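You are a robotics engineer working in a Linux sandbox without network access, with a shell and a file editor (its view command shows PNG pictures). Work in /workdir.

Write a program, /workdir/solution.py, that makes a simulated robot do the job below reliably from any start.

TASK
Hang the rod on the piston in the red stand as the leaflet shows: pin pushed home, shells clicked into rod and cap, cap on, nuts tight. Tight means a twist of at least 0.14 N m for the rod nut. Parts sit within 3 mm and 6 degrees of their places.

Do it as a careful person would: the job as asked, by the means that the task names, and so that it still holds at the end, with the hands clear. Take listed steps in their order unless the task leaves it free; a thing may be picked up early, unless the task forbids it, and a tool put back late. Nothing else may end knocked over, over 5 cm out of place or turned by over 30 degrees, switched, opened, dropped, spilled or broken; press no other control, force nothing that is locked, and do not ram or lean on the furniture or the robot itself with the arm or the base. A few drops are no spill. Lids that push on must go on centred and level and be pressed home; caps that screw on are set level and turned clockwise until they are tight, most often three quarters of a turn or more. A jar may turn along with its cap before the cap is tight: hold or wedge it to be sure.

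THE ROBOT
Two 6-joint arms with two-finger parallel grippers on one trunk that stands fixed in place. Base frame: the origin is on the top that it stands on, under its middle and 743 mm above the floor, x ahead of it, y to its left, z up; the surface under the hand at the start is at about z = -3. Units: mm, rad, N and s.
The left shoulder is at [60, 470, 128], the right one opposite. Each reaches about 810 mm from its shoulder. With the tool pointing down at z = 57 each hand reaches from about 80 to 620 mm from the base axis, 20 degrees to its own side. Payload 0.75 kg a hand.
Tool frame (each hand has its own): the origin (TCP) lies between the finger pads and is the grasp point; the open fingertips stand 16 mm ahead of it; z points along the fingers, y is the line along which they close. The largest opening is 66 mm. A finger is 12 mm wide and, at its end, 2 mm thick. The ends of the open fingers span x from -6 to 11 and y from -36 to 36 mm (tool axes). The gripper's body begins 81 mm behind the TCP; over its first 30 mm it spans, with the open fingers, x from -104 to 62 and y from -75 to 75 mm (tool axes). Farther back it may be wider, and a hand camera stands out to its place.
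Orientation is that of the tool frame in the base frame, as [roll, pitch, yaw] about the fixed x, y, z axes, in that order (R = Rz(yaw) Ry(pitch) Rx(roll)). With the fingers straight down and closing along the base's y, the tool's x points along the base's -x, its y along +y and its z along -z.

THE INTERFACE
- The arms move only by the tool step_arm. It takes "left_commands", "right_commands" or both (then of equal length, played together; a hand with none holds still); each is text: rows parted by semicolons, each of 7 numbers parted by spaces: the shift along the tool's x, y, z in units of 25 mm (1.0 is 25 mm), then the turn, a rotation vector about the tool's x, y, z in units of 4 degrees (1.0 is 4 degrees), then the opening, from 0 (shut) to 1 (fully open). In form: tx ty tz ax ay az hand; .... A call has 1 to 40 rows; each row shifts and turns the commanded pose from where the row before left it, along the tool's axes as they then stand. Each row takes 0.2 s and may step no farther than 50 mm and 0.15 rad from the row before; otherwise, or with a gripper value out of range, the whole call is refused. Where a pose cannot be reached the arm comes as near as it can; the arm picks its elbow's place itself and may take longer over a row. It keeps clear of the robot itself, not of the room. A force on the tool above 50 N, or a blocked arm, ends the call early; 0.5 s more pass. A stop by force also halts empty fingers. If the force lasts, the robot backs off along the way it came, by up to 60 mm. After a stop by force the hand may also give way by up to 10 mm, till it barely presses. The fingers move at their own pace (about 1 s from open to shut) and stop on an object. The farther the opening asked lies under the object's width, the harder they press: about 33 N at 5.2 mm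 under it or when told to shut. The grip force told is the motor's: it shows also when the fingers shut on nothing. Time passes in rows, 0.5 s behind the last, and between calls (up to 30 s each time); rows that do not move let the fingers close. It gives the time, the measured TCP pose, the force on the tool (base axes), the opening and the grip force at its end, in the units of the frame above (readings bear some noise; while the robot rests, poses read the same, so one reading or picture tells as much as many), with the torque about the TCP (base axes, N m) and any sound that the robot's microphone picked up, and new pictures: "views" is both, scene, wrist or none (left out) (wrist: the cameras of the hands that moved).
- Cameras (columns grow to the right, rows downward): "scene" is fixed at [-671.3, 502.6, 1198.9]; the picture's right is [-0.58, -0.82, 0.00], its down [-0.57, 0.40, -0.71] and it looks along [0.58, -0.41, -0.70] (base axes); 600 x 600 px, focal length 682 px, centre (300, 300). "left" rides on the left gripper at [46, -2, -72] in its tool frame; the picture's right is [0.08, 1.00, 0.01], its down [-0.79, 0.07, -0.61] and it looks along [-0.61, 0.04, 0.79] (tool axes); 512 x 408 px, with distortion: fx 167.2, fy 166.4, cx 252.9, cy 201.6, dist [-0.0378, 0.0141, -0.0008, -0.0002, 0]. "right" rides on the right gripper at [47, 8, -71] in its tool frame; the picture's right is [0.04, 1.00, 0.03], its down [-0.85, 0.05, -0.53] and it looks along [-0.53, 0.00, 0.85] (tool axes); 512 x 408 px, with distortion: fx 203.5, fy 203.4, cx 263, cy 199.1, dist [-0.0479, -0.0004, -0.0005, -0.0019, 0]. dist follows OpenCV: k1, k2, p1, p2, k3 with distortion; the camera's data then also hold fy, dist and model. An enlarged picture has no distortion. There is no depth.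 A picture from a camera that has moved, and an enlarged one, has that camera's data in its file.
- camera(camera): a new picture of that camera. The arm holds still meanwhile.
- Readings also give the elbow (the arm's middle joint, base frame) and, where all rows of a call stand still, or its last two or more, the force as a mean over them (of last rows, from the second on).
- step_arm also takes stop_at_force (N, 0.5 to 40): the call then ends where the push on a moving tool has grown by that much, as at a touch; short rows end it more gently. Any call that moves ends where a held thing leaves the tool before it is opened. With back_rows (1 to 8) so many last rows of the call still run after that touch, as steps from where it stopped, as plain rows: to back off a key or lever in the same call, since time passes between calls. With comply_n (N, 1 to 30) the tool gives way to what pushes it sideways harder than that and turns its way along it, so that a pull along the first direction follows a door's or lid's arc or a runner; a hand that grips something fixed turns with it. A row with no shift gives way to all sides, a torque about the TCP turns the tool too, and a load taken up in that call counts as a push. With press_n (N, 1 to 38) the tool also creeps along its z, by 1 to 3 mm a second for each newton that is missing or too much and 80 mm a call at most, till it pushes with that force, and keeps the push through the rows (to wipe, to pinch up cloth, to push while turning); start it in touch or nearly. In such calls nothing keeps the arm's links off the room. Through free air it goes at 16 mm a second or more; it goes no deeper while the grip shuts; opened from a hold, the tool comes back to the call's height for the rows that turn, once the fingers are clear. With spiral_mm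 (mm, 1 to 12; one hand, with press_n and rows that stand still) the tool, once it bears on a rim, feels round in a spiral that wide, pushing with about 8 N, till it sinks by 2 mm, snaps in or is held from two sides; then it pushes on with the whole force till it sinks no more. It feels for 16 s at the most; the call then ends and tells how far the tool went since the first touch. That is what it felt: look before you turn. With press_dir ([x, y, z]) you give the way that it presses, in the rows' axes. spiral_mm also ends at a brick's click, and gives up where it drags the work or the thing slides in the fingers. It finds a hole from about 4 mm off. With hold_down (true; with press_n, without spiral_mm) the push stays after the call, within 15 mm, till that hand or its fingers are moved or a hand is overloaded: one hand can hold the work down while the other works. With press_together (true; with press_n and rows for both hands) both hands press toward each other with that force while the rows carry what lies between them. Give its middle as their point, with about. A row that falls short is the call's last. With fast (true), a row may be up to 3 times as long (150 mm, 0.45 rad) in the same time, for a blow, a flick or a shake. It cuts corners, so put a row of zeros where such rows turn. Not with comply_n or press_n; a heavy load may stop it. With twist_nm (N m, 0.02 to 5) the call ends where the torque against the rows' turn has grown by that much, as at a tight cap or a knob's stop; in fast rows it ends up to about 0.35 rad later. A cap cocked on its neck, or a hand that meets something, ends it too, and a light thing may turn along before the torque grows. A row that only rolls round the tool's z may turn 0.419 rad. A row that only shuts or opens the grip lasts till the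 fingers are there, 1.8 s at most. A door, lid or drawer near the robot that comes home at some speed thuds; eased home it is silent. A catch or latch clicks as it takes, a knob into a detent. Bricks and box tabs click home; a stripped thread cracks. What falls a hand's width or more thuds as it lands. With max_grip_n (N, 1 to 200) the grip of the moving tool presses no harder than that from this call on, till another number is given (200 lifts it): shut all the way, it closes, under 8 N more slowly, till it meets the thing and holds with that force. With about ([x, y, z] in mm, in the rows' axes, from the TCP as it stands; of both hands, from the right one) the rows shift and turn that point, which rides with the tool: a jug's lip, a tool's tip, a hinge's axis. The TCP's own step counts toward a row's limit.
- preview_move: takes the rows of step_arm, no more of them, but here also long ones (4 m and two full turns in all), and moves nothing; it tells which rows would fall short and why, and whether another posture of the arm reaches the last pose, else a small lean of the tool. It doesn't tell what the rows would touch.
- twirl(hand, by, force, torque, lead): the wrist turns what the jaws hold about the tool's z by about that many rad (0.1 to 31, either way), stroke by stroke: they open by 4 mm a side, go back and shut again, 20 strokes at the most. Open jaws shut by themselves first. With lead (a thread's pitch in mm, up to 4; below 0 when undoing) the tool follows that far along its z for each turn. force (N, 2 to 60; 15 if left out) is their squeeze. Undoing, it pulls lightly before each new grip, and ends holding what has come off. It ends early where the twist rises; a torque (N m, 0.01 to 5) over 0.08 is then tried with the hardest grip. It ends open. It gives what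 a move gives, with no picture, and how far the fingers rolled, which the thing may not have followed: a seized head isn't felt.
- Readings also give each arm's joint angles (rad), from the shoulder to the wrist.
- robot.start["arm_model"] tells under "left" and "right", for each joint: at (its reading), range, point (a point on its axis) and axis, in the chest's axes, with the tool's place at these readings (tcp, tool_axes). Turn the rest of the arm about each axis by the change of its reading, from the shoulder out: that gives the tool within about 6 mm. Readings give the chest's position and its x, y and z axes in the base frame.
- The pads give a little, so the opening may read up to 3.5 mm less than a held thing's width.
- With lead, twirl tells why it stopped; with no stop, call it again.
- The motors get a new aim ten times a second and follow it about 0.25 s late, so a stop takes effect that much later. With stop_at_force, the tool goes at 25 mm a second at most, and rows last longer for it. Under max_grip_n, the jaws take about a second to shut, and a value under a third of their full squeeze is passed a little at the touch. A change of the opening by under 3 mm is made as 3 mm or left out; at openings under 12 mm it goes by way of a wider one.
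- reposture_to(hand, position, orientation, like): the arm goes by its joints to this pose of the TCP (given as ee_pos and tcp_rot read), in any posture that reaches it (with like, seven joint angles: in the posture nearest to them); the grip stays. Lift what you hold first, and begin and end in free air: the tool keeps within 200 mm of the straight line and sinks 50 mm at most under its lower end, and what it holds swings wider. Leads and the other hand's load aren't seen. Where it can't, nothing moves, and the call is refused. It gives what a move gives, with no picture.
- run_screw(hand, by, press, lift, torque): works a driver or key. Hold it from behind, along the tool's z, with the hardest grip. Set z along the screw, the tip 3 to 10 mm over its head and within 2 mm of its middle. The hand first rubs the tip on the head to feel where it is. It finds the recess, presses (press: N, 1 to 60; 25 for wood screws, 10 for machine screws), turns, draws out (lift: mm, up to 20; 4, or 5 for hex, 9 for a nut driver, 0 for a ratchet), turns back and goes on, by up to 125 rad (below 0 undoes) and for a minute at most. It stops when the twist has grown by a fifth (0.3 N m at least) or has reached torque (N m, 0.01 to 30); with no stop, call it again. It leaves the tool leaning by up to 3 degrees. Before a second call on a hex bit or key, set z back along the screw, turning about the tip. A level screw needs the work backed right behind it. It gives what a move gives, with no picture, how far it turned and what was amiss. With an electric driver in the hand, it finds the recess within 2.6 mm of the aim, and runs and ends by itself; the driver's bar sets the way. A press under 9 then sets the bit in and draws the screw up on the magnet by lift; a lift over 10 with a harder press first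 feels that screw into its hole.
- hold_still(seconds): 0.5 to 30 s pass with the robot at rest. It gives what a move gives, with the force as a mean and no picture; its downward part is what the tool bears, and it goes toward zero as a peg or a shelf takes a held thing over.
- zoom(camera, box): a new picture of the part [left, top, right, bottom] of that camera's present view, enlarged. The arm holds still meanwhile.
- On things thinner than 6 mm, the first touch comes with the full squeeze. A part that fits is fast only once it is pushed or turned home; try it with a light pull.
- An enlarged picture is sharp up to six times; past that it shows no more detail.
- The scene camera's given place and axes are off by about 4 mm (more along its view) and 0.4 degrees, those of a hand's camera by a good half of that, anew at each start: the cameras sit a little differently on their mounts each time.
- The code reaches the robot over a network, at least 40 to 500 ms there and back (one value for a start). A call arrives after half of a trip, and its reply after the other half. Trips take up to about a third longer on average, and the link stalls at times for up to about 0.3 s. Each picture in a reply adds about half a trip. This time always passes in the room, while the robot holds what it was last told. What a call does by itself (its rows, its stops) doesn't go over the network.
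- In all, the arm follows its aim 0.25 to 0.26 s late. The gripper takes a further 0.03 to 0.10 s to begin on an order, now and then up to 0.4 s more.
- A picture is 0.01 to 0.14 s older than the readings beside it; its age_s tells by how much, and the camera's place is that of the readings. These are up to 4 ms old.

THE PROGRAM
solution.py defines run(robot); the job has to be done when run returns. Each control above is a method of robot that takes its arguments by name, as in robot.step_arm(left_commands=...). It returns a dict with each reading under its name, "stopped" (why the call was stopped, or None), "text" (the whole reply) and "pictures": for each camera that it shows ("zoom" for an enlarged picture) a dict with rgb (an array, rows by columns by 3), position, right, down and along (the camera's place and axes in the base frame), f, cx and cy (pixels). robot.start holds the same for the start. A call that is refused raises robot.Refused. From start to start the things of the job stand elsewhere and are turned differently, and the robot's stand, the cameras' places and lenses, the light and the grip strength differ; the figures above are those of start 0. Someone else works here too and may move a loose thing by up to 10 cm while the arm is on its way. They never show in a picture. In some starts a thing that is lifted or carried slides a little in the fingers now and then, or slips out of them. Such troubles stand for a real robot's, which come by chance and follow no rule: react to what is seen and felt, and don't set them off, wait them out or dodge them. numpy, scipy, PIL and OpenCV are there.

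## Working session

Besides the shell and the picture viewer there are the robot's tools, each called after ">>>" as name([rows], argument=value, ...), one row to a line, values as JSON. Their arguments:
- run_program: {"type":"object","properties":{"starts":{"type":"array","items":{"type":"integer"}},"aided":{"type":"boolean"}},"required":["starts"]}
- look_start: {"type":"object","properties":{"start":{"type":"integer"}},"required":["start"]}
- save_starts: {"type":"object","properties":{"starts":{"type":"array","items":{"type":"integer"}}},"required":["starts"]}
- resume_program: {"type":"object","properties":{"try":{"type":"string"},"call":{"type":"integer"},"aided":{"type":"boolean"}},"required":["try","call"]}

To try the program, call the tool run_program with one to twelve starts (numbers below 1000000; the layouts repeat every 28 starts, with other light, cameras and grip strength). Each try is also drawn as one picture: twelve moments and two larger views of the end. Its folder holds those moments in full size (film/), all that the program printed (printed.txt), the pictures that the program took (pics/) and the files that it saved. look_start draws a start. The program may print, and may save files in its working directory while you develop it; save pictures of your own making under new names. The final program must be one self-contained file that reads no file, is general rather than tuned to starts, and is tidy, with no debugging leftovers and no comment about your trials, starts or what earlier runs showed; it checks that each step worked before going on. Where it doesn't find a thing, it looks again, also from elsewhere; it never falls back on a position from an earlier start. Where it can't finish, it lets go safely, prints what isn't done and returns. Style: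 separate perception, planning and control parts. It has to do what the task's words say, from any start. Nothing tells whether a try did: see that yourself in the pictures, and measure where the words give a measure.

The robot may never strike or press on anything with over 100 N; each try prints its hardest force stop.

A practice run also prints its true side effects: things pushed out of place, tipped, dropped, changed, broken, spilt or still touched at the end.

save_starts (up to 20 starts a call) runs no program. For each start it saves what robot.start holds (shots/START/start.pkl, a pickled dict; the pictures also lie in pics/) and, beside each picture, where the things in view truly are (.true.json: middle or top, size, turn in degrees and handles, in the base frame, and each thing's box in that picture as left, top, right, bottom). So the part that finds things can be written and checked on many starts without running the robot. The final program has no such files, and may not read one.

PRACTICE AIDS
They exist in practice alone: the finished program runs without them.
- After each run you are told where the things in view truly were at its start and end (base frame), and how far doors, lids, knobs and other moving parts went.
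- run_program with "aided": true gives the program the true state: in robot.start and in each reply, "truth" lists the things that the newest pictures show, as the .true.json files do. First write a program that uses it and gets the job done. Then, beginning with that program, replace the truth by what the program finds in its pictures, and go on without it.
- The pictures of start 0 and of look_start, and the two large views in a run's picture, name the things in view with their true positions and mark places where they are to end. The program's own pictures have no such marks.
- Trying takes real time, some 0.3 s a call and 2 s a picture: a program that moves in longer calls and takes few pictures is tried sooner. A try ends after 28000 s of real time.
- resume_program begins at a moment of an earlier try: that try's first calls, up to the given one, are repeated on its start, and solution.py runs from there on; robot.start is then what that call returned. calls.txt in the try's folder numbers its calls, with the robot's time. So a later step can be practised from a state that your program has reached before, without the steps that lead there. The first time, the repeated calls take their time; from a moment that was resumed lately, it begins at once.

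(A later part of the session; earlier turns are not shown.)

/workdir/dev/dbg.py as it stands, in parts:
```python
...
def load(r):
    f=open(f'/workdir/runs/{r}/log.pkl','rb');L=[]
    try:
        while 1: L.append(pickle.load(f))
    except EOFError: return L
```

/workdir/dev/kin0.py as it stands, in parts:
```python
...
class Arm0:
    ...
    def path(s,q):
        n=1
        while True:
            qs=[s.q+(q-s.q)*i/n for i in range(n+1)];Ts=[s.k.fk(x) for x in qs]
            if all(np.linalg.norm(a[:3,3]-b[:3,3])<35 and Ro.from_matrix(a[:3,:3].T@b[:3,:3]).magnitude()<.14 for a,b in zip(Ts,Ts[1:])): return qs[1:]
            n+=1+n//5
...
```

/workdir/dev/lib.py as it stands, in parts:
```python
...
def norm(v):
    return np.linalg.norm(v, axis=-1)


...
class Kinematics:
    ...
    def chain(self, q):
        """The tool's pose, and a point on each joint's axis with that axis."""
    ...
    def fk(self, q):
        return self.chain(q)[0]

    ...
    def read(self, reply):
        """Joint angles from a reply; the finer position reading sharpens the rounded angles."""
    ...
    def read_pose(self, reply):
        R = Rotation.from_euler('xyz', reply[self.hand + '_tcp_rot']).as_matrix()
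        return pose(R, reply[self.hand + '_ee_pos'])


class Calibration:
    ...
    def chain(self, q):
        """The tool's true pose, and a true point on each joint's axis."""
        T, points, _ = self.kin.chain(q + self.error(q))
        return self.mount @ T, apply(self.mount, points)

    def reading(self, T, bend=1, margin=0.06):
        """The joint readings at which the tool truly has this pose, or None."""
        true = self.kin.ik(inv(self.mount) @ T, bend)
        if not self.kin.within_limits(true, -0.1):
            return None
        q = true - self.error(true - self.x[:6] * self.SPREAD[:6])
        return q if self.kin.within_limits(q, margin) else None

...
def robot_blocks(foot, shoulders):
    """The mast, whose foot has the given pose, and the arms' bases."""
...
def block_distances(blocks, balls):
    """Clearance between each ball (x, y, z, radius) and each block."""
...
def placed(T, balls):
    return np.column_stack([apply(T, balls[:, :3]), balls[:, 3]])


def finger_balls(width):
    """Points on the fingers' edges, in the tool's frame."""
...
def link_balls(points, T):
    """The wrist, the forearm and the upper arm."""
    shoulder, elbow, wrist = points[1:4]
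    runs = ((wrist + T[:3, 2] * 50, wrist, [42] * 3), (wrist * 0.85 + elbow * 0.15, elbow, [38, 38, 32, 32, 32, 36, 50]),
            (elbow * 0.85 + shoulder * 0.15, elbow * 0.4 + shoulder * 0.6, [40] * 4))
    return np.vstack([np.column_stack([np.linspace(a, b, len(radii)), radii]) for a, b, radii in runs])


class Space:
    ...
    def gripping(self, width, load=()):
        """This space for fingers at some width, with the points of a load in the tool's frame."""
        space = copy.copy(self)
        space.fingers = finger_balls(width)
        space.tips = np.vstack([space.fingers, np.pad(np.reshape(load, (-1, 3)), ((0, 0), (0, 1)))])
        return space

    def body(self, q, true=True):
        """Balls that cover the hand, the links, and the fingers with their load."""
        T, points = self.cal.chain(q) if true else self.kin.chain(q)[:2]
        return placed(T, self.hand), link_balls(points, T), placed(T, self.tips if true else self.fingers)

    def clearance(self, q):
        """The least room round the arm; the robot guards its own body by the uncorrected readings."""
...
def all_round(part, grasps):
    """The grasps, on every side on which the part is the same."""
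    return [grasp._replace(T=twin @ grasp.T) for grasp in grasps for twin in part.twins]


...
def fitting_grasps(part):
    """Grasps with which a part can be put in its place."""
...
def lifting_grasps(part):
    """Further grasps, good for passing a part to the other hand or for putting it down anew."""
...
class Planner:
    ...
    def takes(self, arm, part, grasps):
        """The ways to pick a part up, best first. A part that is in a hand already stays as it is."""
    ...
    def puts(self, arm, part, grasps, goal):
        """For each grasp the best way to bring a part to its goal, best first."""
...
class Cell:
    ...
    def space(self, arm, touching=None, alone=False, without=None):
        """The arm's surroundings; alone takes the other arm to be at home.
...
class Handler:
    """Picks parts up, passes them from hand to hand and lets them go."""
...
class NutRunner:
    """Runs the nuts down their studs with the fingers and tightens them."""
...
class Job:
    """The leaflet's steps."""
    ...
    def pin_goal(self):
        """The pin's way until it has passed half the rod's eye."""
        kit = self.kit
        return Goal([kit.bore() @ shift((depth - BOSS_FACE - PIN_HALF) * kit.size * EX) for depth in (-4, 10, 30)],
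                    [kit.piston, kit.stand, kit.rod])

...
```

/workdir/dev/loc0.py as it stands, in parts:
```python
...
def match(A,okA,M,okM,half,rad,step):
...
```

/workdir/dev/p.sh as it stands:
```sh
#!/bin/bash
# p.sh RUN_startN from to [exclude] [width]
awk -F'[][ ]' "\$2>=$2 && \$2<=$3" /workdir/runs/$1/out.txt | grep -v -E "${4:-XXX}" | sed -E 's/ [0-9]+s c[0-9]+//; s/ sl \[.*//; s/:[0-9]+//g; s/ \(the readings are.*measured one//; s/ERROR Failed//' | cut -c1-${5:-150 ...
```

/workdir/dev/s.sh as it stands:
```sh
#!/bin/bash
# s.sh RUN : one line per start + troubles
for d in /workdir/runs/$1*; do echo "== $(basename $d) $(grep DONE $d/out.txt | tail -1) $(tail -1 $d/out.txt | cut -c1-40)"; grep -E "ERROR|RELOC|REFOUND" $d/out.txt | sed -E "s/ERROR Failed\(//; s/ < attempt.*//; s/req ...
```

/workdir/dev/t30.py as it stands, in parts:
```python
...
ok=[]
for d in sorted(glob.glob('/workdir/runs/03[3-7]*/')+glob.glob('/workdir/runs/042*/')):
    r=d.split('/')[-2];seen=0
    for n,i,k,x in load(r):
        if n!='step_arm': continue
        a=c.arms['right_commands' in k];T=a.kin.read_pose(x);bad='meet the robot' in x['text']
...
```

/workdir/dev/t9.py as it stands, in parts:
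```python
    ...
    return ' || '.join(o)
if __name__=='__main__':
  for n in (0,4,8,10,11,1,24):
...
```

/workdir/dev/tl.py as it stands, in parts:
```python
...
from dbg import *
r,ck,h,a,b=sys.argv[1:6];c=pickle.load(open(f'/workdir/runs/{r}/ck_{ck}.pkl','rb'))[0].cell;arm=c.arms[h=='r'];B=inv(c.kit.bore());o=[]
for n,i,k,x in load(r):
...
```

```bash
cd /workdir/dev; cat > lint.py <<'E'
"""undefined globals, unknown attributes, unused definitions, long lines"""
import ast,builtins,re,symtable,collections
src=open('/workdir/dev/lib.py').read();import lib
def walk(t):
    for s in t.get_symbols():
        if s.is_global() and s.is_referenced() and not hasattr(lib,s.get_name()) and not hasattr(builtins,s.get_name()): print('undefined',s.get_name(),t.get_name())
        if t.get_type()=='function' and s.is_local() and not s.is_referenced() and not s.get_name().startswith(('_','.')) and s.get_name()!='self' and not any(s.get_name() in c.get_identifiers() for c in t.get_children()): print('unused local',s.get_name(),t.get_name())
    for c in t.get_children(): walk(c)
walk(symtable.symtable(src,'x','exec'));tree=ast.parse(src);W=collections.Counter(re.findall(r'\w+',src))
defs={n.name for n in ast.walk(tree) if isinstance(n,(ast.FunctionDef,ast.ClassDef))}|{n.attr for n in ast.walk(tree) if isinstance(n,ast.Attribute) and isinstance(n.ctx,ast.Store)}|{n.id for n in ast.walk(tree) if isinstance(n,ast.Name) and isinstance(n.ctx,ast.Store)}
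print('once',[d for d in defs if W[d]==1])
import numpy as np
print('attrs',{n.attr for n in ast.walk(tree) if isinstance(n,ast.Attribute) and n.attr not in defs and not re.match(r'(np|cv2|itertools|Rotation|contextlib|copy)\b',ast.unparse(n)) and not any(hasattr(t,n.attr) for t in (np.ndarray,list,dict,str,np.random.Generator))})
print('long',[(i+1,len(l)) for i,l in enumerate(src.split('\n')) if len(l)>125])
E
PYTHONPATH=.:$PYTHONPATH python3 lint.py
```

```text
undefined side top
undefined x top
undefined z top
undefined y top
unused local tilt poses
unused local T residuals
unused local V residuals
unused local normals __init__
unused local points blocks
unused local eye blocks
unused local points holds
unused local solids both_sides
unused local side finger_solid
unused local width finger_solid
unused local points buried
unused local mean layer
unused local column best_views
unused local row best_views
unused local width finger_balls
unused local outer finger_balls
unused local lines finger_balls
unused local part pinches
unused local point pinches
unused local approach pinches
unused local closing pinches
unused local width pinches
unused local cost pinches
unused local part all_round
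unused local piston skirt_grasps
unused local width skirt_grasps
unused local fingers skirt_grasps
unused local space stroke
unused local cost meeting
unused local bend line
unused local apart blocks
unused local width blockers
unused local points blockers
unused local middle pictures
unused local doubt find_fingertips
unused local part bodies
unused local k pin_pushes
unused local flush level_shell
unused local T press_shell
once ['wrap']
attrs {'Refused', 'bases', 'jac', 'simplices', 'equations', '_replace', 'neighbors'}
long [(1294, 127), (1502, 127)]
```

>>> run_program(starts=[93,104,84,85,87,95,96,97,98,99,100,101], aided=true)

```text
start 93: the program ran to its end; ended at 2718 s after 1387 calls; force stops 0; side effects: none; picture: runs/044_start93/film.png
truly, at the start (base frame, mm): studded rod middle [119.0, 185.0, 8.0], turned -176.0 degrees; wrist pin middle [148.0, 306.0, 19.0], turned -93.0 degrees; rod cap middle [277.0, 133.0, 12.0], turned -156.0 degrees; bearing shell middle [112.0, 91.0, 8.0], turned 177.0 degrees; bearing shell middle [220.0, -85.0, 6.0], turned -149.0 degrees; rod nut middle [274.0, -172.0, 3.0], turned -53.0 degrees; rod nut middle [40.0, -234.0, 3.0], turned 138.0 degrees; leaflet middle [486.0, 165.0, 119.0], turned -86.0 degrees; bare piston middle [140.0, -14.0, 37.0], turned 177.0 degrees
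truly, at the end (base frame, mm): studded rod middle [139.0, -14.0, 115.0], turned -3.0 degrees; wrist pin middle [140.0, -14.0, 40.0], turned -92.0 degrees; rod cap middle [139.0, -14.0, 186.0], turned -3.0 degrees; bearing shell middle [139.0, -14.0, 182.0], turned 177.0 degrees; bearing shell middle [139.0, -14.0, 158.0], turned 177.0 degrees; rod nut middle [141.0, 19.0, 201.0], turned -105.0 degrees; rod nut middle [138.0, -45.0, 202.0], turned 133.0 degrees

start 104: the program ran to its end; ended at 2341 s after 1358 calls; force stops 0; side effects: none; picture: runs/044_start104/film.png
truly, at the start (base frame, mm): studded rod middle [141.0, 180.0, 5.0], turned 146.0 degrees; wrist pin middle [103.0, 323.0, 17.0], turned -89.0 degrees; rod cap middle [271.0, -38.0, 10.0], turned -94.0 degrees; bearing shell middle [80.0, -75.0, 19.0], turned 129.0 degrees; bearing shell middle [237.0, -260.0, 6.0], turned 61.0 degrees; rod nut middle [151.0, -280.0, 0.0], turned 31.0 degrees; rod nut middle [133.0, -352.0, 0.0], turned -103.0 degrees; leaflet middle [395.0, 332.0, 134.0], turned -92.0 degrees; lead chart middle [714.0, 316.0, 137.0], turned 91.0 degrees
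truly, at the end (base frame, mm): studded rod middle [119.0, 3.0, 116.0], turned 2.0 degrees; wrist pin middle [120.0, 3.0, 39.0], turned -88.0 degrees; rod cap middle [119.0, 3.0, 190.0], turned 2.0 degrees; bearing shell middle [119.0, 3.0, 186.0], turned 1.0 degrees; bearing shell middle [119.0, 3.0, 161.0], turned -177.0 degrees; rod nut middle [120.0, -29.0, 206.0], turned -122.0 degrees; rod nut middle [118.0, 36.0, 205.0], turned 180.0 degrees; leaflet middle [395.0, 332.0, 134.0], turned -92.0 degrees

start 84: the program ran to its end; ended at 1672 s after 1008 calls; force stops 0; side effects: none; picture: runs/044_start84/film.png
truly, at the start (base frame, mm): studded rod middle [190.0, 132.0, 7.0], turned 131.0 degrees; wrist pin middle [155.0, 298.0, 18.0], turned -90.0 degrees; rod cap middle [-4.0, -275.0, 12.0], turned -58.0 degrees; bearing shell middle [296.0, -198.0, 8.0], turned -27.0 degrees; bearing shell middle [288.0, -338.0, 8.0], turned 75.0 degrees; rod nut middle [154.0, -131.0, 3.0], turned 136.0 degrees; rod nut middle [46.0, -130.0, 3.0], turned 110.0 degrees; leaflet middle [465.0, 301.0, 127.0], turned -75.0 degrees; lead chart middle [766.0, 273.0, 126.0], turned 90.0 degrees
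truly, at the end (base frame, mm): studded rod middle [163.0, -22.0, 107.0], turned -1.0 degrees; wrist pin middle [162.0, -23.0, 37.0], turned 89.0 degrees; rod cap middle [163.0, -21.0, 173.0], turned 179.0 degrees; bearing shell middle [163.0, -21.0, 169.0], turned 178.0 degrees; bearing shell middle [163.0, -22.0, 147.0], turned 178.0 degrees; rod nut middle [162.0, -51.0, 187.0], turned 44.0 degrees; rod nut middle [163.0, 8.0, 187.0], turned -135.0 degrees; leaflet middle [465.0, 301.0, 127.0], turned -75.0 degrees

start 85: the program ran to its end; ended at 1568 s after 1038 calls; force stops 0; side effects: none; picture: runs/044_start85/film.png
truly, at the start (base frame, mm): studded rod middle [399.0, -150.0, 6.0], turned -12.0 degrees; wrist pin middle [382.0, -251.0, 18.0], turned 89.0 degrees; rod cap middle [528.0, 372.0, 11.0], turned 177.0 degrees; bearing shell middle [484.0, 234.0, 7.0], turned 135.0 degrees; bearing shell middle [398.0, 317.0, 7.0], turned 178.0 degrees; rod nut middle [529.0, 126.0, 1.0], turned -134.0 degrees; rod nut middle [273.0, 130.0, 1.0], turned 61.0 degrees; leaflet middle [176.0, -106.0, 125.0], turned 90.0 degrees; bare piston middle [377.0, 69.0, 36.0], turned -1.0 degrees
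truly, at the end (base frame, mm): studded rod middle [377.0, 68.0, 114.0], turned -1.0 degrees; wrist pin middle [377.0, 70.0, 39.0], turned -91.0 degrees; rod cap middle [377.0, 66.0, 185.0], turned -1.0 degrees; bearing shell middle [377.0, 66.0, 181.0], turned -2.0 degrees; bearing shell middle [377.0, 67.0, 156.0], turned 179.0 degrees; rod nut middle [377.0, 97.0, 208.0], turned 113.0 degrees; rod nut middle [376.0, 34.0, 205.0], turned -153.0 degrees

start 87: the program ran to its end; ended at 1584 s after 988 calls; force stops 0; side effects: none; picture: runs/044_start87/film.png
truly, at the start (base frame, mm): studded rod middle [194.0, 216.0, 3.0], turned 156.0 degrees; wrist pin middle [200.0, 351.0, 14.0], turned -96.0 degrees; rod cap middle [306.0, 60.0, 8.0], turned -49.0 degrees; bearing shell middle [130.0, -106.0, 3.0], turned -64.0 degrees; bearing shell middle [64.0, -335.0, 3.0], turned -61.0 degrees; rod nut middle [249.0, -233.0, -2.0], turned 5.0 degrees; rod nut middle [199.0, -255.0, -2.0], turned -21.0 degrees; bare piston middle [178.0, 32.0, 31.0], turned 174.0 degrees; leaflet middle [513.0, 347.0, 117.0], turned -90.0 degrees
truly, at the end (base frame, mm): studded rod middle [178.0, 32.0, 107.0], turned -5.0 degrees; wrist pin middle [178.0, 32.0, 34.0], turned -95.0 degrees; rod cap middle [178.0, 32.0, 177.0], turned 175.0 degrees; bearing shell middle [178.0, 32.0, 173.0], turned -5.0 degrees; bearing shell middle [178.0, 32.0, 149.0], turned 175.0 degrees; rod nut middle [181.0, 63.0, 191.0], turned -88.0 degrees; rod nut middle [176.0, 1.0, 191.0], turned 91.0 degrees; leaflet middle [513.0, 347.0, 117.0], turned -90.0 degrees

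start 95: the program ran to its end; ended at 1521 s after 957 calls; force stops 0; side effects: none; picture: runs/044_start95/film.png
truly, at the start (base frame, mm): studded rod middle [240.0, 90.0, 1.0], turned 163.0 degrees; wrist pin middle [165.0, 239.0, 12.0], turned -96.0 degrees; rod cap middle [297.0, -228.0, 5.0], turned 110.0 degrees; bearing shell middle [212.0, -510.0, 1.0], turned 133.0 degrees; bearing shell middle [113.0, -222.0, 1.0], turned 103.0 degrees; rod nut middle [289.0, -69.0, -4.0], turned 47.0 degrees; rod nut middle [54.0, -172.0, -4.0], turned 138.0 degrees; leaflet middle [471.0, 225.0, 118.0], turned -98.0 degrees; bare piston middle [142.0, -80.0, 28.0], turned 174.0 degrees
truly, at the end (base frame, mm): studded rod middle [143.0, -80.0, 100.0], turned -8.0 degrees; wrist pin middle [143.0, -81.0, 31.0], turned -98.0 degrees; rod cap middle [143.0, -79.0, 166.0], turned 172.0 degrees; bearing shell middle [143.0, -79.0, 163.0], turned 172.0 degrees; bearing shell middle [143.0, -79.0, 140.0], turned 172.0 degrees; rod nut middle [147.0, -50.0, 180.0], turned -151.0 degrees; rod nut middle [139.0, -108.0, 181.0], turned -152.0 degrees; leaflet middle [471.0, 225.0, 118.0], turned -98.0 degrees

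start 96: the program ran to its end; ended at 1536 s after 704 calls; force stops 1, the hardest at 59 N; side effects: none; picture: runs/044_start96/film.png
truly, at the start (base frame, mm): studded rod middle [108.0, 177.0, 7.0], turned 161.0 degrees; wrist pin middle [179.0, 332.0, 19.0], turned -92.0 degrees; rod cap middle [336.0, -87.0, 12.0], turned 36.0 degrees; bearing shell middle [188.0, -305.0, 8.0], turned -2.0 degrees; bearing shell middle [202.0, -424.0, 8.0], turned -110.0 degrees; rod nut middle [77.0, -7.0, 2.0], turned -94.0 degrees; leaflet middle [377.0, 218.0, 121.0], turned -81.0 degrees; bare piston middle [176.0, 11.0, 37.0], turned 178.0 degrees
truly, at the end (base frame, mm): studded rod middle [177.0, 10.0, 115.0], turned 178.0 degrees; wrist pin middle [176.0, 11.0, 40.0], turned 88.0 degrees; rod cap middle [177.0, 9.0, 187.0], turned 178.0 degrees; bearing shell middle [177.0, 9.0, 159.0], turned -1.0 degrees; bearing shell middle [177.0, 9.0, 183.0], turned -2.0 degrees; rod nut middle [47.0, -100.0, 2.0], turned -5.0 degrees; rod nut middle [77.0, -7.0, 2.0], turned -94.0 degrees; leaflet middle [377.0, 218.0, 121.0], turned -81.0 degrees

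start 97: the program ran to its end; ended at 1833 s after 1091 calls; force stops 0; side effects: none; picture: runs/044_start97/film.png
truly, at the start (base frame, mm): studded rod middle [248.0, 216.0, 8.0], turned 173.0 degrees; wrist pin middle [138.0, 355.0, 20.0], turned -84.0 degrees; rod cap middle [305.0, 60.0, 13.0], turned 9.0 degrees; bearing shell middle [243.0, -19.0, 21.0], turned -38.0 degrees; bearing shell middle [210.0, -350.0, 9.0], turned -120.0 degrees; rod nut middle [366.0, -87.0, 3.0], turned 56.0 degrees; rod nut middle [370.0, 35.0, 3.0], turned 21.0 degrees; bare piston middle [180.0, 38.0, 37.0], turned -174.0 degrees; leaflet middle [452.0, 405.0, 139.0], turned -85.0 degrees
truly, at the end (base frame, mm): studded rod middle [180.0, 38.0, 115.0], turned -173.0 degrees; wrist pin middle [180.0, 38.0, 40.0], turned 97.0 degrees; rod cap middle [180.0, 39.0, 186.0], turned -173.0 degrees; bearing shell middle [180.0, 39.0, 158.0], turned 7.0 degrees; bearing shell middle [180.0, 39.0, 181.0], turned 7.0 degrees; rod nut middle [184.0, 7.0, 201.0], turned 25.0 degrees; rod nut middle [177.0, 70.0, 200.0], turned -35.0 degrees; leaflet middle [452.0, 405.0, 139.0], turned -85.0 degrees

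start 98: the program ran to its end; ended at 1906 s after 1049 calls; force stops 0; side effects: none; picture: runs/044_start98/film.png
truly, at the start (base frame, mm): studded rod middle [150.0, 161.0, 11.0], turned 179.0 degrees; wrist pin middle [139.0, 270.0, 22.0], turned -88.0 degrees; rod cap middle [56.0, -158.0, 16.0], turned -83.0 degrees; bearing shell middle [163.0, -265.0, 11.0], turned 155.0 degrees; bearing shell middle [218.0, -482.0, 11.0], turned -45.0 degrees; rod nut middle [312.0, -261.0, 6.0], turned 30.0 degrees; rod nut middle [198.0, -338.0, 6.0], turned -166.0 degrees; leaflet middle [474.0, 289.0, 142.0], turned -89.0 degrees; lead chart middle [750.0, 269.0, 134.0], turned 92.0 degrees
truly, at the end (base frame, mm): studded rod middle [158.0, -49.0, 117.0], turned 2.0 degrees; wrist pin middle [157.0, -49.0, 43.0], turned -88.0 degrees; rod cap middle [158.0, -49.0, 188.0], turned 1.0 degrees; bearing shell middle [158.0, -49.0, 184.0], turned 1.0 degrees; bearing shell middle [158.0, -49.0, 160.0], turned -179.0 degrees; rod nut middle [159.0, -81.0, 203.0], turned -165.0 degrees; rod nut middle [157.0, -18.0, 203.0], turned 68.0 degrees; leaflet middle [474.0, 289.0, 142.0], turned -89.0 degrees

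start 99: the program ran to its end; ended at 2027 s after 1203 calls; force stops 0; side effects: none; picture: runs/044_start99/film.png
truly, at the start (base frame, mm): studded rod middle [182.0, 152.0, 10.0], turned -175.0 degrees; wrist pin middle [153.0, 293.0, 21.0], turned -92.0 degrees; rod cap middle [228.0, -123.0, 15.0], turned 83.0 degrees; bearing shell middle [295.0, -262.0, 10.0], turned -163.0 degrees; bearing shell middle [178.0, -243.0, 10.0], turned 134.0 degrees; rod nut middle [56.0, -311.0, 5.0], turned -26.0 degrees; rod nut middle [244.0, -60.0, 5.0], turned 42.0 degrees; bare piston middle [151.0, -28.0, 38.0], turned 178.0 degrees; leaflet middle [463.0, 177.0, 139.0], turned -83.0 degrees
truly, at the end (base frame, mm): studded rod middle [152.0, -27.0, 113.0], turned -2.0 degrees; wrist pin middle [151.0, -28.0, 41.0], turned 88.0 degrees; rod cap middle [152.0, -27.0, 180.0], turned -2.0 degrees; bearing shell middle [152.0, -27.0, 177.0], turned 177.0 degrees; bearing shell middle [152.0, -27.0, 154.0], turned 177.0 degrees; rod nut middle [153.0, 3.0, 195.0], turned -23.0 degrees; rod nut middle [151.0, -57.0, 195.0], turned -26.0 degrees; leaflet middle [463.0, 177.0, 139.0], turned -83.0 degrees

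start 100: the program ran to its end; ended at 1753 s after 1057 calls; force stops 0; side effects: none; picture: runs/044_start100/film.png
truly, at the start (base frame, mm): studded rod middle [76.0, 185.0, 11.0], turned -147.0 degrees; wrist pin middle [157.0, 312.0, 23.0], turned -91.0 degrees; rod cap middle [269.0, -75.0, 16.0], turned -162.0 degrees; bearing shell middle [274.0, 78.0, 11.0], turned 70.0 degrees; bearing shell middle [206.0, -446.0, 11.0], turned 100.0 degrees; rod nut middle [259.0, -256.0, 6.0], turned -34.0 degrees; rod nut middle [287.0, -330.0, 6.0], turned -142.0 degrees; leaflet middle [458.0, 255.0, 136.0], turned -102.0 degrees
truly, at the end (base frame, mm): studded rod middle [164.0, -8.0, 120.0], turned 0.0 degrees; wrist pin middle [164.0, -8.0, 44.0], turned -90.0 degrees; rod cap middle [164.0, -8.0, 192.0], turned 0.0 degrees; bearing shell middle [164.0, -8.0, 164.0], turned 0.0 degrees; rod nut middle [165.0, -41.0, 208.0], turned -70.0 degrees; rod nut middle [164.0, 24.0, 208.0], turned 108.0 degrees; leaflet middle [458.0, 255.0, 136.0], turned -102.0 degrees

start 101: the program ran to its end; ended at 2251 s after 1114 calls; force stops 0; side effects: none; picture: runs/044_start101/film.png
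truly, at the start (base frame, mm): studded rod middle [223.0, 173.0, 6.0], turned -143.0 degrees; wrist pin middle [127.0, 301.0, 17.0], turned -86.0 degrees; rod cap middle [49.0, -142.0, 11.0], turned -39.0 degrees; bearing shell middle [244.0, -94.0, 7.0], turned -10.0 degrees; bearing shell middle [311.0, -39.0, 7.0], turned 29.0 degrees; rod nut middle [304.0, -100.0, 1.0], turned 80.0 degrees; rod nut middle [334.0, -123.0, 1.0], turned -29.0 degrees; leaflet middle [433.0, 293.0, 128.0], turned -89.0 degrees; bare piston middle [157.0, -18.0, 33.0], turned -176.0 degrees
truly, at the end (base frame, mm): studded rod middle [157.0, -18.0, 106.0], turned 3.0 degrees; wrist pin middle [156.0, -17.0, 36.0], turned 92.0 degrees; rod cap middle [157.0, -19.0, 173.0], turned 3.0 degrees; bearing shell middle [157.0, -19.0, 169.0], turned 3.0 degrees; bearing shell middle [157.0, -19.0, 146.0], turned -177.0 degrees; rod nut middle [155.0, 10.0, 187.0], turned -73.0 degrees; rod nut middle [159.0, -49.0, 186.0], turned -9.0 degrees; leaflet middle [433.0, 293.0, 128.0], turned -89.0 degrees
```

```bash
cd /workdir; dev/s.sh 044 7 160 | cut -c1-160
```

```text
== 044_start100 [1054 1735s c245] DONE pin checked [1057 1753s c245] END
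[608 944s] 'the nut does not go onto its stud') start_nut < <lambda>
[646 1000s] 'the right arm cannot move straight there') line < slide < let_go < stroke < start_nut < <lambda>
== 044_start101 [1111 2236s c254] DONE pin checked [1114 2251s c255] END
[201 448s] 'the left arm stopped: out of reach') check < send < follow < slide < hover < insert < start_pin
[216 489s] 'the left arm stopped: out of reach') check < send < follow < slide < hover < insert < start_pin
[235 532s] 'the left arm stopped: out of reach') check < send < follow < settle < hover < insert < start_pin
[264 585s] RELOCATED pin [278. 52.37 5.74]
[1060 2131s] 'the left arm stopped: stopped in row 2 (left hand): the held thing left the tool; the commanded pose is now the measured one') check < send < turn
== 044_start104 [1355 2331s c332] DONE pin checked [1358 2341s c332] END
[507 824s] 'the shell is not where it should be') measure < sight < approach < pick < acquire < fetch < present < lay_shell < fit_shell < <lambda>
[529 874s] REFOUND shell [ 197.85 -309.48 5. ] [ 0. -0.07 1. ]
[809 1326s] 'the nut does not go onto its stud') start_nut < <lambda>
[890 1463s] RELOCATED nut [324.77 -12.44 -0.26]
== 044_start84 [1004 1655s c242] DONE pin checked [1008 1672s c242] END
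== 044_start85 [742 1120s c223] DONE second nut on [1038 1568s c253] END
[299 491s] 'the pin does not go home') drive_pin
[499 778s] RELOCATED cap [ 352.43 -117.5 12.01]
[647 991s] 'the left arm cannot move straight there') line < slide < let_go < stroke < start_nut < <lambda>
[656 1003s] 'the nut is not where it should be') measure < sight < approach < pick < acquire < fetch < present < start_nut < <lambda>
[684 1034s] REFOUND nut [586.99 152.98 1.72] [ 0.01 -0.02 1. ]
[766 1150s] 'the left arm cannot move straight there') line < slide < let_go < stroke < tighten < tighten_nut < <lambda>
[798 1187s] 'the left arm cannot move straight there') line < slide < let_go < stroke < tighten < tighten_nut < <lambda>
== 044_start87 [984 1568s c250] DONE pin checked [988 1584s c251] END
[311 488s] 'the shell is not where it should be') measure < sight < approach < pick < acquire < fetch < present < lay_shell < fit_shell < <lambda>
[331 516s] REFOUND shell [ 131.74 -315.94 3.65] [-0. -0.06 1. ]
[651 989s] 'the right arm cannot move straight there') line < slide < let_go < stroke < start_nut < <lambda>
== 044_start93 [1385 2705s c344] DONE pin checked [1387 2718s c344] END
[493 918s] RELOCATED shell [297.66 -77.86 7.3 ]
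[524 973s] RELOCATED shell [277.68 -27.06 9.42]
[594 1094s] 'the shell is not where it should be') measure < sight < approach < pick < acquire < relocate < arrange < fetch < present < lay_shell < fit_shell < 
[678 1336s] REFOUND shell [109.21 89.67 8.71] [0. 0.07 1. ]
== 044_start95 [952 1496s c241] DONE pin checked [957 1521s c242] END
== 044_start96 [499 890s c187] DONE cap on [704 1536s c824] END
[499 890s] 'no hand can bring the nut to its place') fetch < present < start_nut < <lambda>
[531 980s] REFOUND nut [76.48 -6.28 1.75] [-0.01 -0. 1. ]
[545 1042s] 'the right arm stopped: out of reach') check < send < follow < settle < close_on < pick < acquire < relocate < arrange < fetch < present < start_nut
[571 1108s] 'the right arm stopped: out of reach') check < send < follow < settle < close_on < pick < acquire < relocate < arrange < fetch < present < start_nut
[589 1166s] 'the right arm stopped: out of reach') check < send < follow < settle < close_on < pick < acquire < relocate < arrange < fetch < present < start_nut
[605 1221s] 'the right arm stopped: out of reach') check < send < follow < slide < close_on < pick < acquire < relocate < arrange < fetch < present < start_nut 
[623 1278s] 'the right arm stopped: out of reach') check < send < follow < settle < close_on < pick < acquire < relocate < arrange < fetch < present < start_nut
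== 044_start97 [1086 1809s c237] DONE pin checked [1091 1833s c238] END
== 044_start98 [1046 1889s c273] DONE pin checked [1049 1906s c273] END
[216 431s] 'the left arm stopped: out of reach') check < send < follow < slide < hover < insert < start_pin
[226 445s] 'the left arm stopped: out of reach') check < send < follow < slide < hover < insert < start_pin
[236 460s] 'the left arm stopped: out of reach') check < send < follow < settle < hover < insert < start_pin
[241 473s] 'the left arm finds no clear way') connect < route < travel < hand_over < acquire < fetch < present < start_pin
[246 488s] 'the left arm finds no clear way') connect < route < travel < hand_over < acquire < fetch < present < start_pin
[272 547s] 'the right arm stopped: stopped in row 24 (right hand): the held thing left the tool; the commanded pose is now the measured one') check < send < fol
[299 609s] REFOUND pin [ 462.66 -184.91 11.36] [ 0. -0.01 1. ]
== 044_start99 [1199 2014s c299] DONE pin checked [1203 2027s c299] END
[438 765s] REFOUND shell [ 298.33 -263.52 10.78] [ 0. -0. 1.]
[640 1025s] 'the nut does not go onto its stud') start_nut < <lambda>
[729 1157s] 'the nut does not go onto its stud') start_nut < <lambda>
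[758 1206s] 'the nut does not go onto its stud') start_nut < <lambda>
```

```bash
cd /workdir; for s in 101 98 96; do grep -E '>>' runs/044_start$s/out.txt | sed -E 's/ [0-9]+s c[0-9]+//; s/hand out of reach, approached as far as the arm can//; s/step_arm//; s/\(the readings.*//' | head -8 | cut -c1-130; done; cd dev; sed -i "s|glob.glob('/workdir/runs/03\[3-7\]\*/')+glob.glob('/workdir/runs/042\*/')|glob.glob('/workdir/runs/044*/')|; s/seen<3/seen<7/" t30.py; PYTHONPATH=.:$PYTHONPATH python3 t30.py
```

```text
[201]   >>  left : row 1 (row 1: the arm would meet the robot's body; short by 5.0 mm and 0.017 rad)
[216]   >>  left : row 1 (row 1: the arm would meet the robot's body; short by 9.0 mm and 0.035 rad)
[235]   >>  left : row 1 (row 1: the arm would meet the robot's body; short by 4.0 mm and 0.0 rad)
[428]   >>  heard: snap
[487]   >>  heard: snap
[1060]   >>  stopped in row 2 (left hand): the held thing left the tool; the commanded pose is now the measured one
[216]   >>  left : row 2 (row 2: the arm would meet the robot's body; short by 3.0 mm and 0.017 rad)
[226]   >>  left : row 1 (row 1: the arm would meet the robot's body; short by 8.0 mm and 0.017 rad)
[236]   >>  left : row 1 (row 1: the arm would meet the robot's body; short by 3.0 mm and 0.017 rad)
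[240]   >>  left : row 1 (row 1: the arm would meet the robot's body; short by 8.0 mm and 0.035 rad)
[272]   >>  heard: thud | stopped in row 24 (right hand): the held thing left the tool; the commanded pose is now the measured one
[456]   >>  heard: snap
[516]   >>  heard: snap
[347]   >>  heard: snap
[405]   >>  heard: snap
[545]   >>  right : row 1 (row 1: the arm would meet the robot's body; short by 4.0 mm and 0.0 rad)
[571]   >>  right : row 1 (row 1: the arm would meet the robot's body; short by 4.0 mm and 0.0 rad)
[589]   >>  right : row 1 (row 1: the arm would meet the robot's body; short by 5.0 mm and 0.0 rad)
[605]   >>  right : row 5 (row 5: the arm would meet the robot's body; short by 4.0 mm and 0.0 rad)
[623]   >>  right : row 1 (row 1: the arm would meet the robot's body; short by 5.0 mm and 0.0 rad)
[640]   >>  stopped in row 1 (right hand): the force on the tool passed its limit at 59 N 
044_start101 201 left [ 2. 14. 79. 25. 31. 62.  5.] [-1.55  0.31  2.26 -0.05 -0.48  1.63] [ 74. -14.  44.]
044_start101 216 left [ 3. 16. 76. 26. 29. 61.  4.] [-1.55  0.31  2.26 -0.01 -0.5   1.59] [ 70. -16.  47.]
044_start101 235 left [-5. 11. 76. 20. 26. 56.  4.] [-1.57  0.3   2.23 -0.12 -0.43  1.69] [ 71. -18.  47.]
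044_start96 545 right [30. 40. 82. 58. 45. 90.  7.] [ 1.41  0.32  2.33  2.49  0.49 -2.79] [ 75. -22.  13.]
044_start96 571 right [29. 38. 82. 56. 44. 89.  7.] [ 1.41  0.32  2.32 -0.65 -0.49  0.33] [ 77. -21.  12.]
044_start96 589 right [29. 39. 81. 58. 45. 90.  6.] [ 1.41  0.31  2.32  2.48  0.49 -2.79] [ 76. -21.  14.]
044_start96 605 right [30. 39. 83. 58. 45. 91.  8.] [ 1.41  0.31  2.32 -0.66 -0.48  0.37] [ 76. -23.  13.]
044_start96 623 right [31. 40. 82. 59. 46. 91.  7.] [ 1.41  0.31  2.33  2.49  0.5  -2.8 ] [ 76. -22.  15.]
044_start96 692 right [30. 39. 81. 58. 45. 90.  7.] [ 1.41  0.32  2.32  2.49  0.5  -2.79] [ 76. -21.  14.]
044_start98 216 left [-17.   1.  87.  29.  25.   8.  14.] [-1.66  0.96  0.68  0.38  1.84  1.5 ] [ 88. -49.  56.]
044_start98 226 left [-17.  -1.  87.  32.  25.   8.  13.] [-1.66  0.93  0.71  0.37  1.82  1.5 ] [ 85. -48.  62.]
044_start98 236 left [-17.  -1.  85.  27.  24.   8.  13.] [-1.66  0.94  0.72  0.37  1.81  1.49] [ 87. -48.  54.]
044_start98 240 left [-17.  -1.  85.  26.  24.   8.  13.] [-1.65  0.94  0.72  0.37  1.8   1.49] [ 88. -48.  54.]
['box', 'hull', 'cam', 'd405', 'rail'] [-17.04  -4.17   2.7    4.02   5.97   7.68   2.2 ] [-13.74   1.17  10.09  12.29  20.17  55.69   7.04]
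```

```bash
cd /workdir/dev; cat > t30.py <<'E'
from dbg import *
c=pickle.load(open(f'/workdir/runs/042_start95/ck_1.pkl','rb'))[0].cell
G=np.array(robot_blocks(np.eye(4),[]))
def base(w): return np.array([(x,s*(w/2+y),z,2.) for s in(1,-1) for x in(-28,0,29) for y in (5,27) for z in(-65,-75)])
ok=[]
for d in sorted(glob.glob('/workdir/runs/03[3-7]*/')+glob.glob('/workdir/runs/04[24]*/')):
    r=d.split('/')[-2];seen=0
    for n,i,k,x in load(r):
        if n!='step_arm': continue
        a=c.arms['right_commands' in k];T=a.kin.read_pose(x);bad='meet the robot' in x['text']
        if norm(T[:2,3])>170 and not bad: continue
        q=a.kin.read(x);lk=link_balls(a.kin.chain(q)[1],T);w=x[a.hand+'_width'];fb=finger_balls(w);D=block_distances(G,placed(T,fb));j=np.unravel_index(D.argmin(),D.shape);DL=block_distances(G,lk)
        v=[D.min(),block_distances(G,placed(T,base(w))).min(),DL.min()]
        if bad:
            seen+=1
            if seen<3 and '042' not in r:print(r,i,np.round(v),fb[j[0]].round(),j[1],placed(T,fb)[j[0],:3].round(),'link',DL.min(1).argmin())
        else: ok.append((*v,r,i,fb[j[0],2],j[1]))
for col in range(3):
    S_={};[S_.setdefault(o[3],o) for o in sorted(ok,key=lambda o:o[col])];print(col,[(o[3][:3]+o[3][9:],round(float(o[col]),1),*((int(o[5]),int(o[6])) if col==0 else ())) for o in list(S_.values())[:9]])
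E
PYTHONPATH=.:$PYTHONPATH python3 t30.py
```

```text
033_start37 255 [ 2. 28. 77.] [ 10. -14.   8.   0.] 0 [ 49. -19.  44.] link 0
033_start37 267 [ 2. 29. 79.] [ 10. -14.   8.   0.] 0 [ 48. -20.  45.] link 0
034_start73 422 [28. 26. 15.] [ 28.  28. -55.   3.] 2 [ 62. -13. 103.] link 3
034_start73 426 [27. 25. 15.] [ 28.  34. -55.   3.] 2 [ 61.  -7. 104.] link 3
044_start101 201 [ 5. 16. 62.] [-19. -13. -30.   2.] 0 [53. 18. 47.] link 0
044_start101 216 [ 4. 15. 61.] [-15. -12. -19.   1.] 0 [55.  6. 46.] link 0
044_start96 545 [ 7. 34. 90.] [-11.  26.  -9.   1.] 0 [ 50. -29.  27.] link 0
044_start96 571 [ 7. 32. 89.] [-11.  26.  -9.   1.] 0 [ 51. -27.  25.] link 0
044_start98 216 [14. 16.  8.] [-27. -37. -55.   3.] 2 [ 39. -29. 104.] link 4
044_start98 226 [13. 18.  8.] [-27. -37. -55.   3.] 2 [ 36. -27. 110.] link 4
0 [('03337', 1.7, 8, 0), ('03781', 1.9, -55, 1), ('044101', 2.2, -30, 0), ('04289', 3.1, -19, 0), ('03473', 3.6, -30, 0), ('03461', 3.7, -42, 1), ('03435', 4.2, -42, 1), ('04498', 4.8, -9, 1), ('03475', 5.3, -42, 0)]
1 [('03781', 6.6), ('044101', 10.4), ('04484', 11.7), ('03475', 11.9), ('03775', 12.0), ('03328', 12.5), ('04499', 12.9), ('04294', 12.9), ('03471', 13.7)]
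2 [('04498', 7.7), ('03473', 15.1), ('03330', 21.3), ('04291', 29.2), ('04496', 31.9), ('03467', 32.0), ('04287', 33.3), ('04284', 36.2), ('03471', 37.6)]
```

```bash
cd /workdir/dev; cat > t31.py <<'E'
from dbg import *
def job(r,ck):
    o=pickle.load(open(f'/workdir/runs/{r}/ck_{ck}.pkl','rb'))[0];j=Job.__new__(Job);j.cell=o.cell;j.facing=o.facing;j.kit=o.kit;j.hands=Handler(j.cell);j.planner,j.scout,j.runner=j.hands.planner,j.hands.scout,NutRunner(j.hands);return j
def guard(s,q): h,l,f=s.body(q,False);return [round(block_distances(s.guarded,b).min()) for b in(h,l[:-2],f)]
if __name__=='__main__':
    j=job('044_start96',8);c=j.cell;nut=min(j.kit.nuts,key=lambda n:abs(n.T[1,3]))
    for a in c.arms:
        for m in j.planner.takes(a,nut,all_round(nut,fitting_grasps(nut)+lifting_grasps(nut)))[:7]:
            T=nut.T@m.grasp.T;s=c.space(a,[nut],alone=True).gripping(m.grasp.width+12);q=a.cal.reading(T,np.sign(m.q[4]));print(a.hand,'%.1f'%m.cost,T[:3,2],T[:3,1],guard(s,q),'%.0f'%s.clearance(q),(a.kin.fk(q)-T)[:2,3].round())
    for r in ('044_start101','044_start98'):
        j=job(r,3);c=j.cell;pin=j.kit.pin;print(r)
        for a in c.arms:
            for m in j.planner.puts(a,pin,fitting_grasps(pin),j.pin_goal())[::48][:4]:
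                T=m.path[0]@m.grasp.T;s=c.space(a,[pin],alone=True).gripping(m.grasp.width);print(a.hand,'%.1f'%m.cost,T[:3,2],guard(s,m.q),m.q,(a.kin.fk(m.q)-T)[:2,3].round())
E
OMP_NUM_THREADS=1 PYTHONPATH=.:$PYTHONPATH python3 t31.py; cd ..; dev/p.sh 044_start96 624 650 '>>|CHECK|TRUTH' 150 | head -14
```

```text
044_start101
left 2.2 [ 0.06 -0.86 -0.5 ] [27, 62, 5] [-1.55  0.31  2.26 -0.03 -0.49  1.61] [-11.  -3.]
left 5.1 [ 0.06 -0.86 -0.5 ] [8, 66, 12] [-1.53  0.31  2.26  0.01 -0.49 -1.56] [-11.  -3.]
right 2.5 [ 0.31  0.49 -0.81] [17, 63, 19] [ 1.66  0.21  2.1  -0.87  0.51  2.4 ] [ 8. -7.]
right 3.4 [ 0.46  0.65 -0.61] [15, 61, 13] [ 1.77  0.25  2.23  1.49 -0.61  0.2 ] [ 1. -3.]
right 5.1 [ 0.31  0.49 -0.81] [22, 59, 15] [ 1.68  0.22  2.09 -0.89  0.52 -0.72] [ 9. -7.]
right 5.1 [ 0.46  0.65 -0.61] [19, 59, 13] [ 1.79  0.27  2.22 -1.64  0.66  0.21] [ 9. -4.]
044_start98
left 6.5 [ 0.34  0.25 -0.91] [18, 10, 12] [-1.65  0.96  0.67  0.36  1.85  1.5 ] [12.  8.]
right 1.9 [ 0.5   0.44 -0.75] [15, 67, 13] [ 1.85  0.19  2.13  2.03 -0.79 -0.35] [-6.  1.]
right 2.0 [ 0.34  0.67 -0.66] [48, 99, 27] [ 1.78  0.11  2.36  1.38 -0.51  0.33] [-9.  5.]
right 2.3 [ 0.5   0.44 -0.75] [10, 65, 10] [ 1.87  0.21  2.12  2.03 -0.8   2.81] [-6.  1.]
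right 3.9 [ 0.34  0.48 -0.81] [13, 71, 5] [ 1.78  0.14  2.17 -0.95  0.49 -0.55] [-23.  11.]
[630] travel right [ 1.35 0.12 2.45 -0.84 -0.45 0.49] [ 87. -63. 48.]
[634] fit91 sight nut sc 0.51 [114, 141, 116] [-0.28 0.04 -0.03 0.37 -0.03 -0.46]
[638] fit92 sight nut sc 0.50 [113, 138, 117] [ 0.23 -0.19 0.03 -0.5 0.21 4.84]
[640] ('the right arm stopped: stopped in row 1 (right hand): the force on the tool passed its limit at 59 N') check < send < follow < settle < close_
[644] ('no hand can bring the nut to its place') require < fetch < present < start_nut < <lambda> < attempt
```

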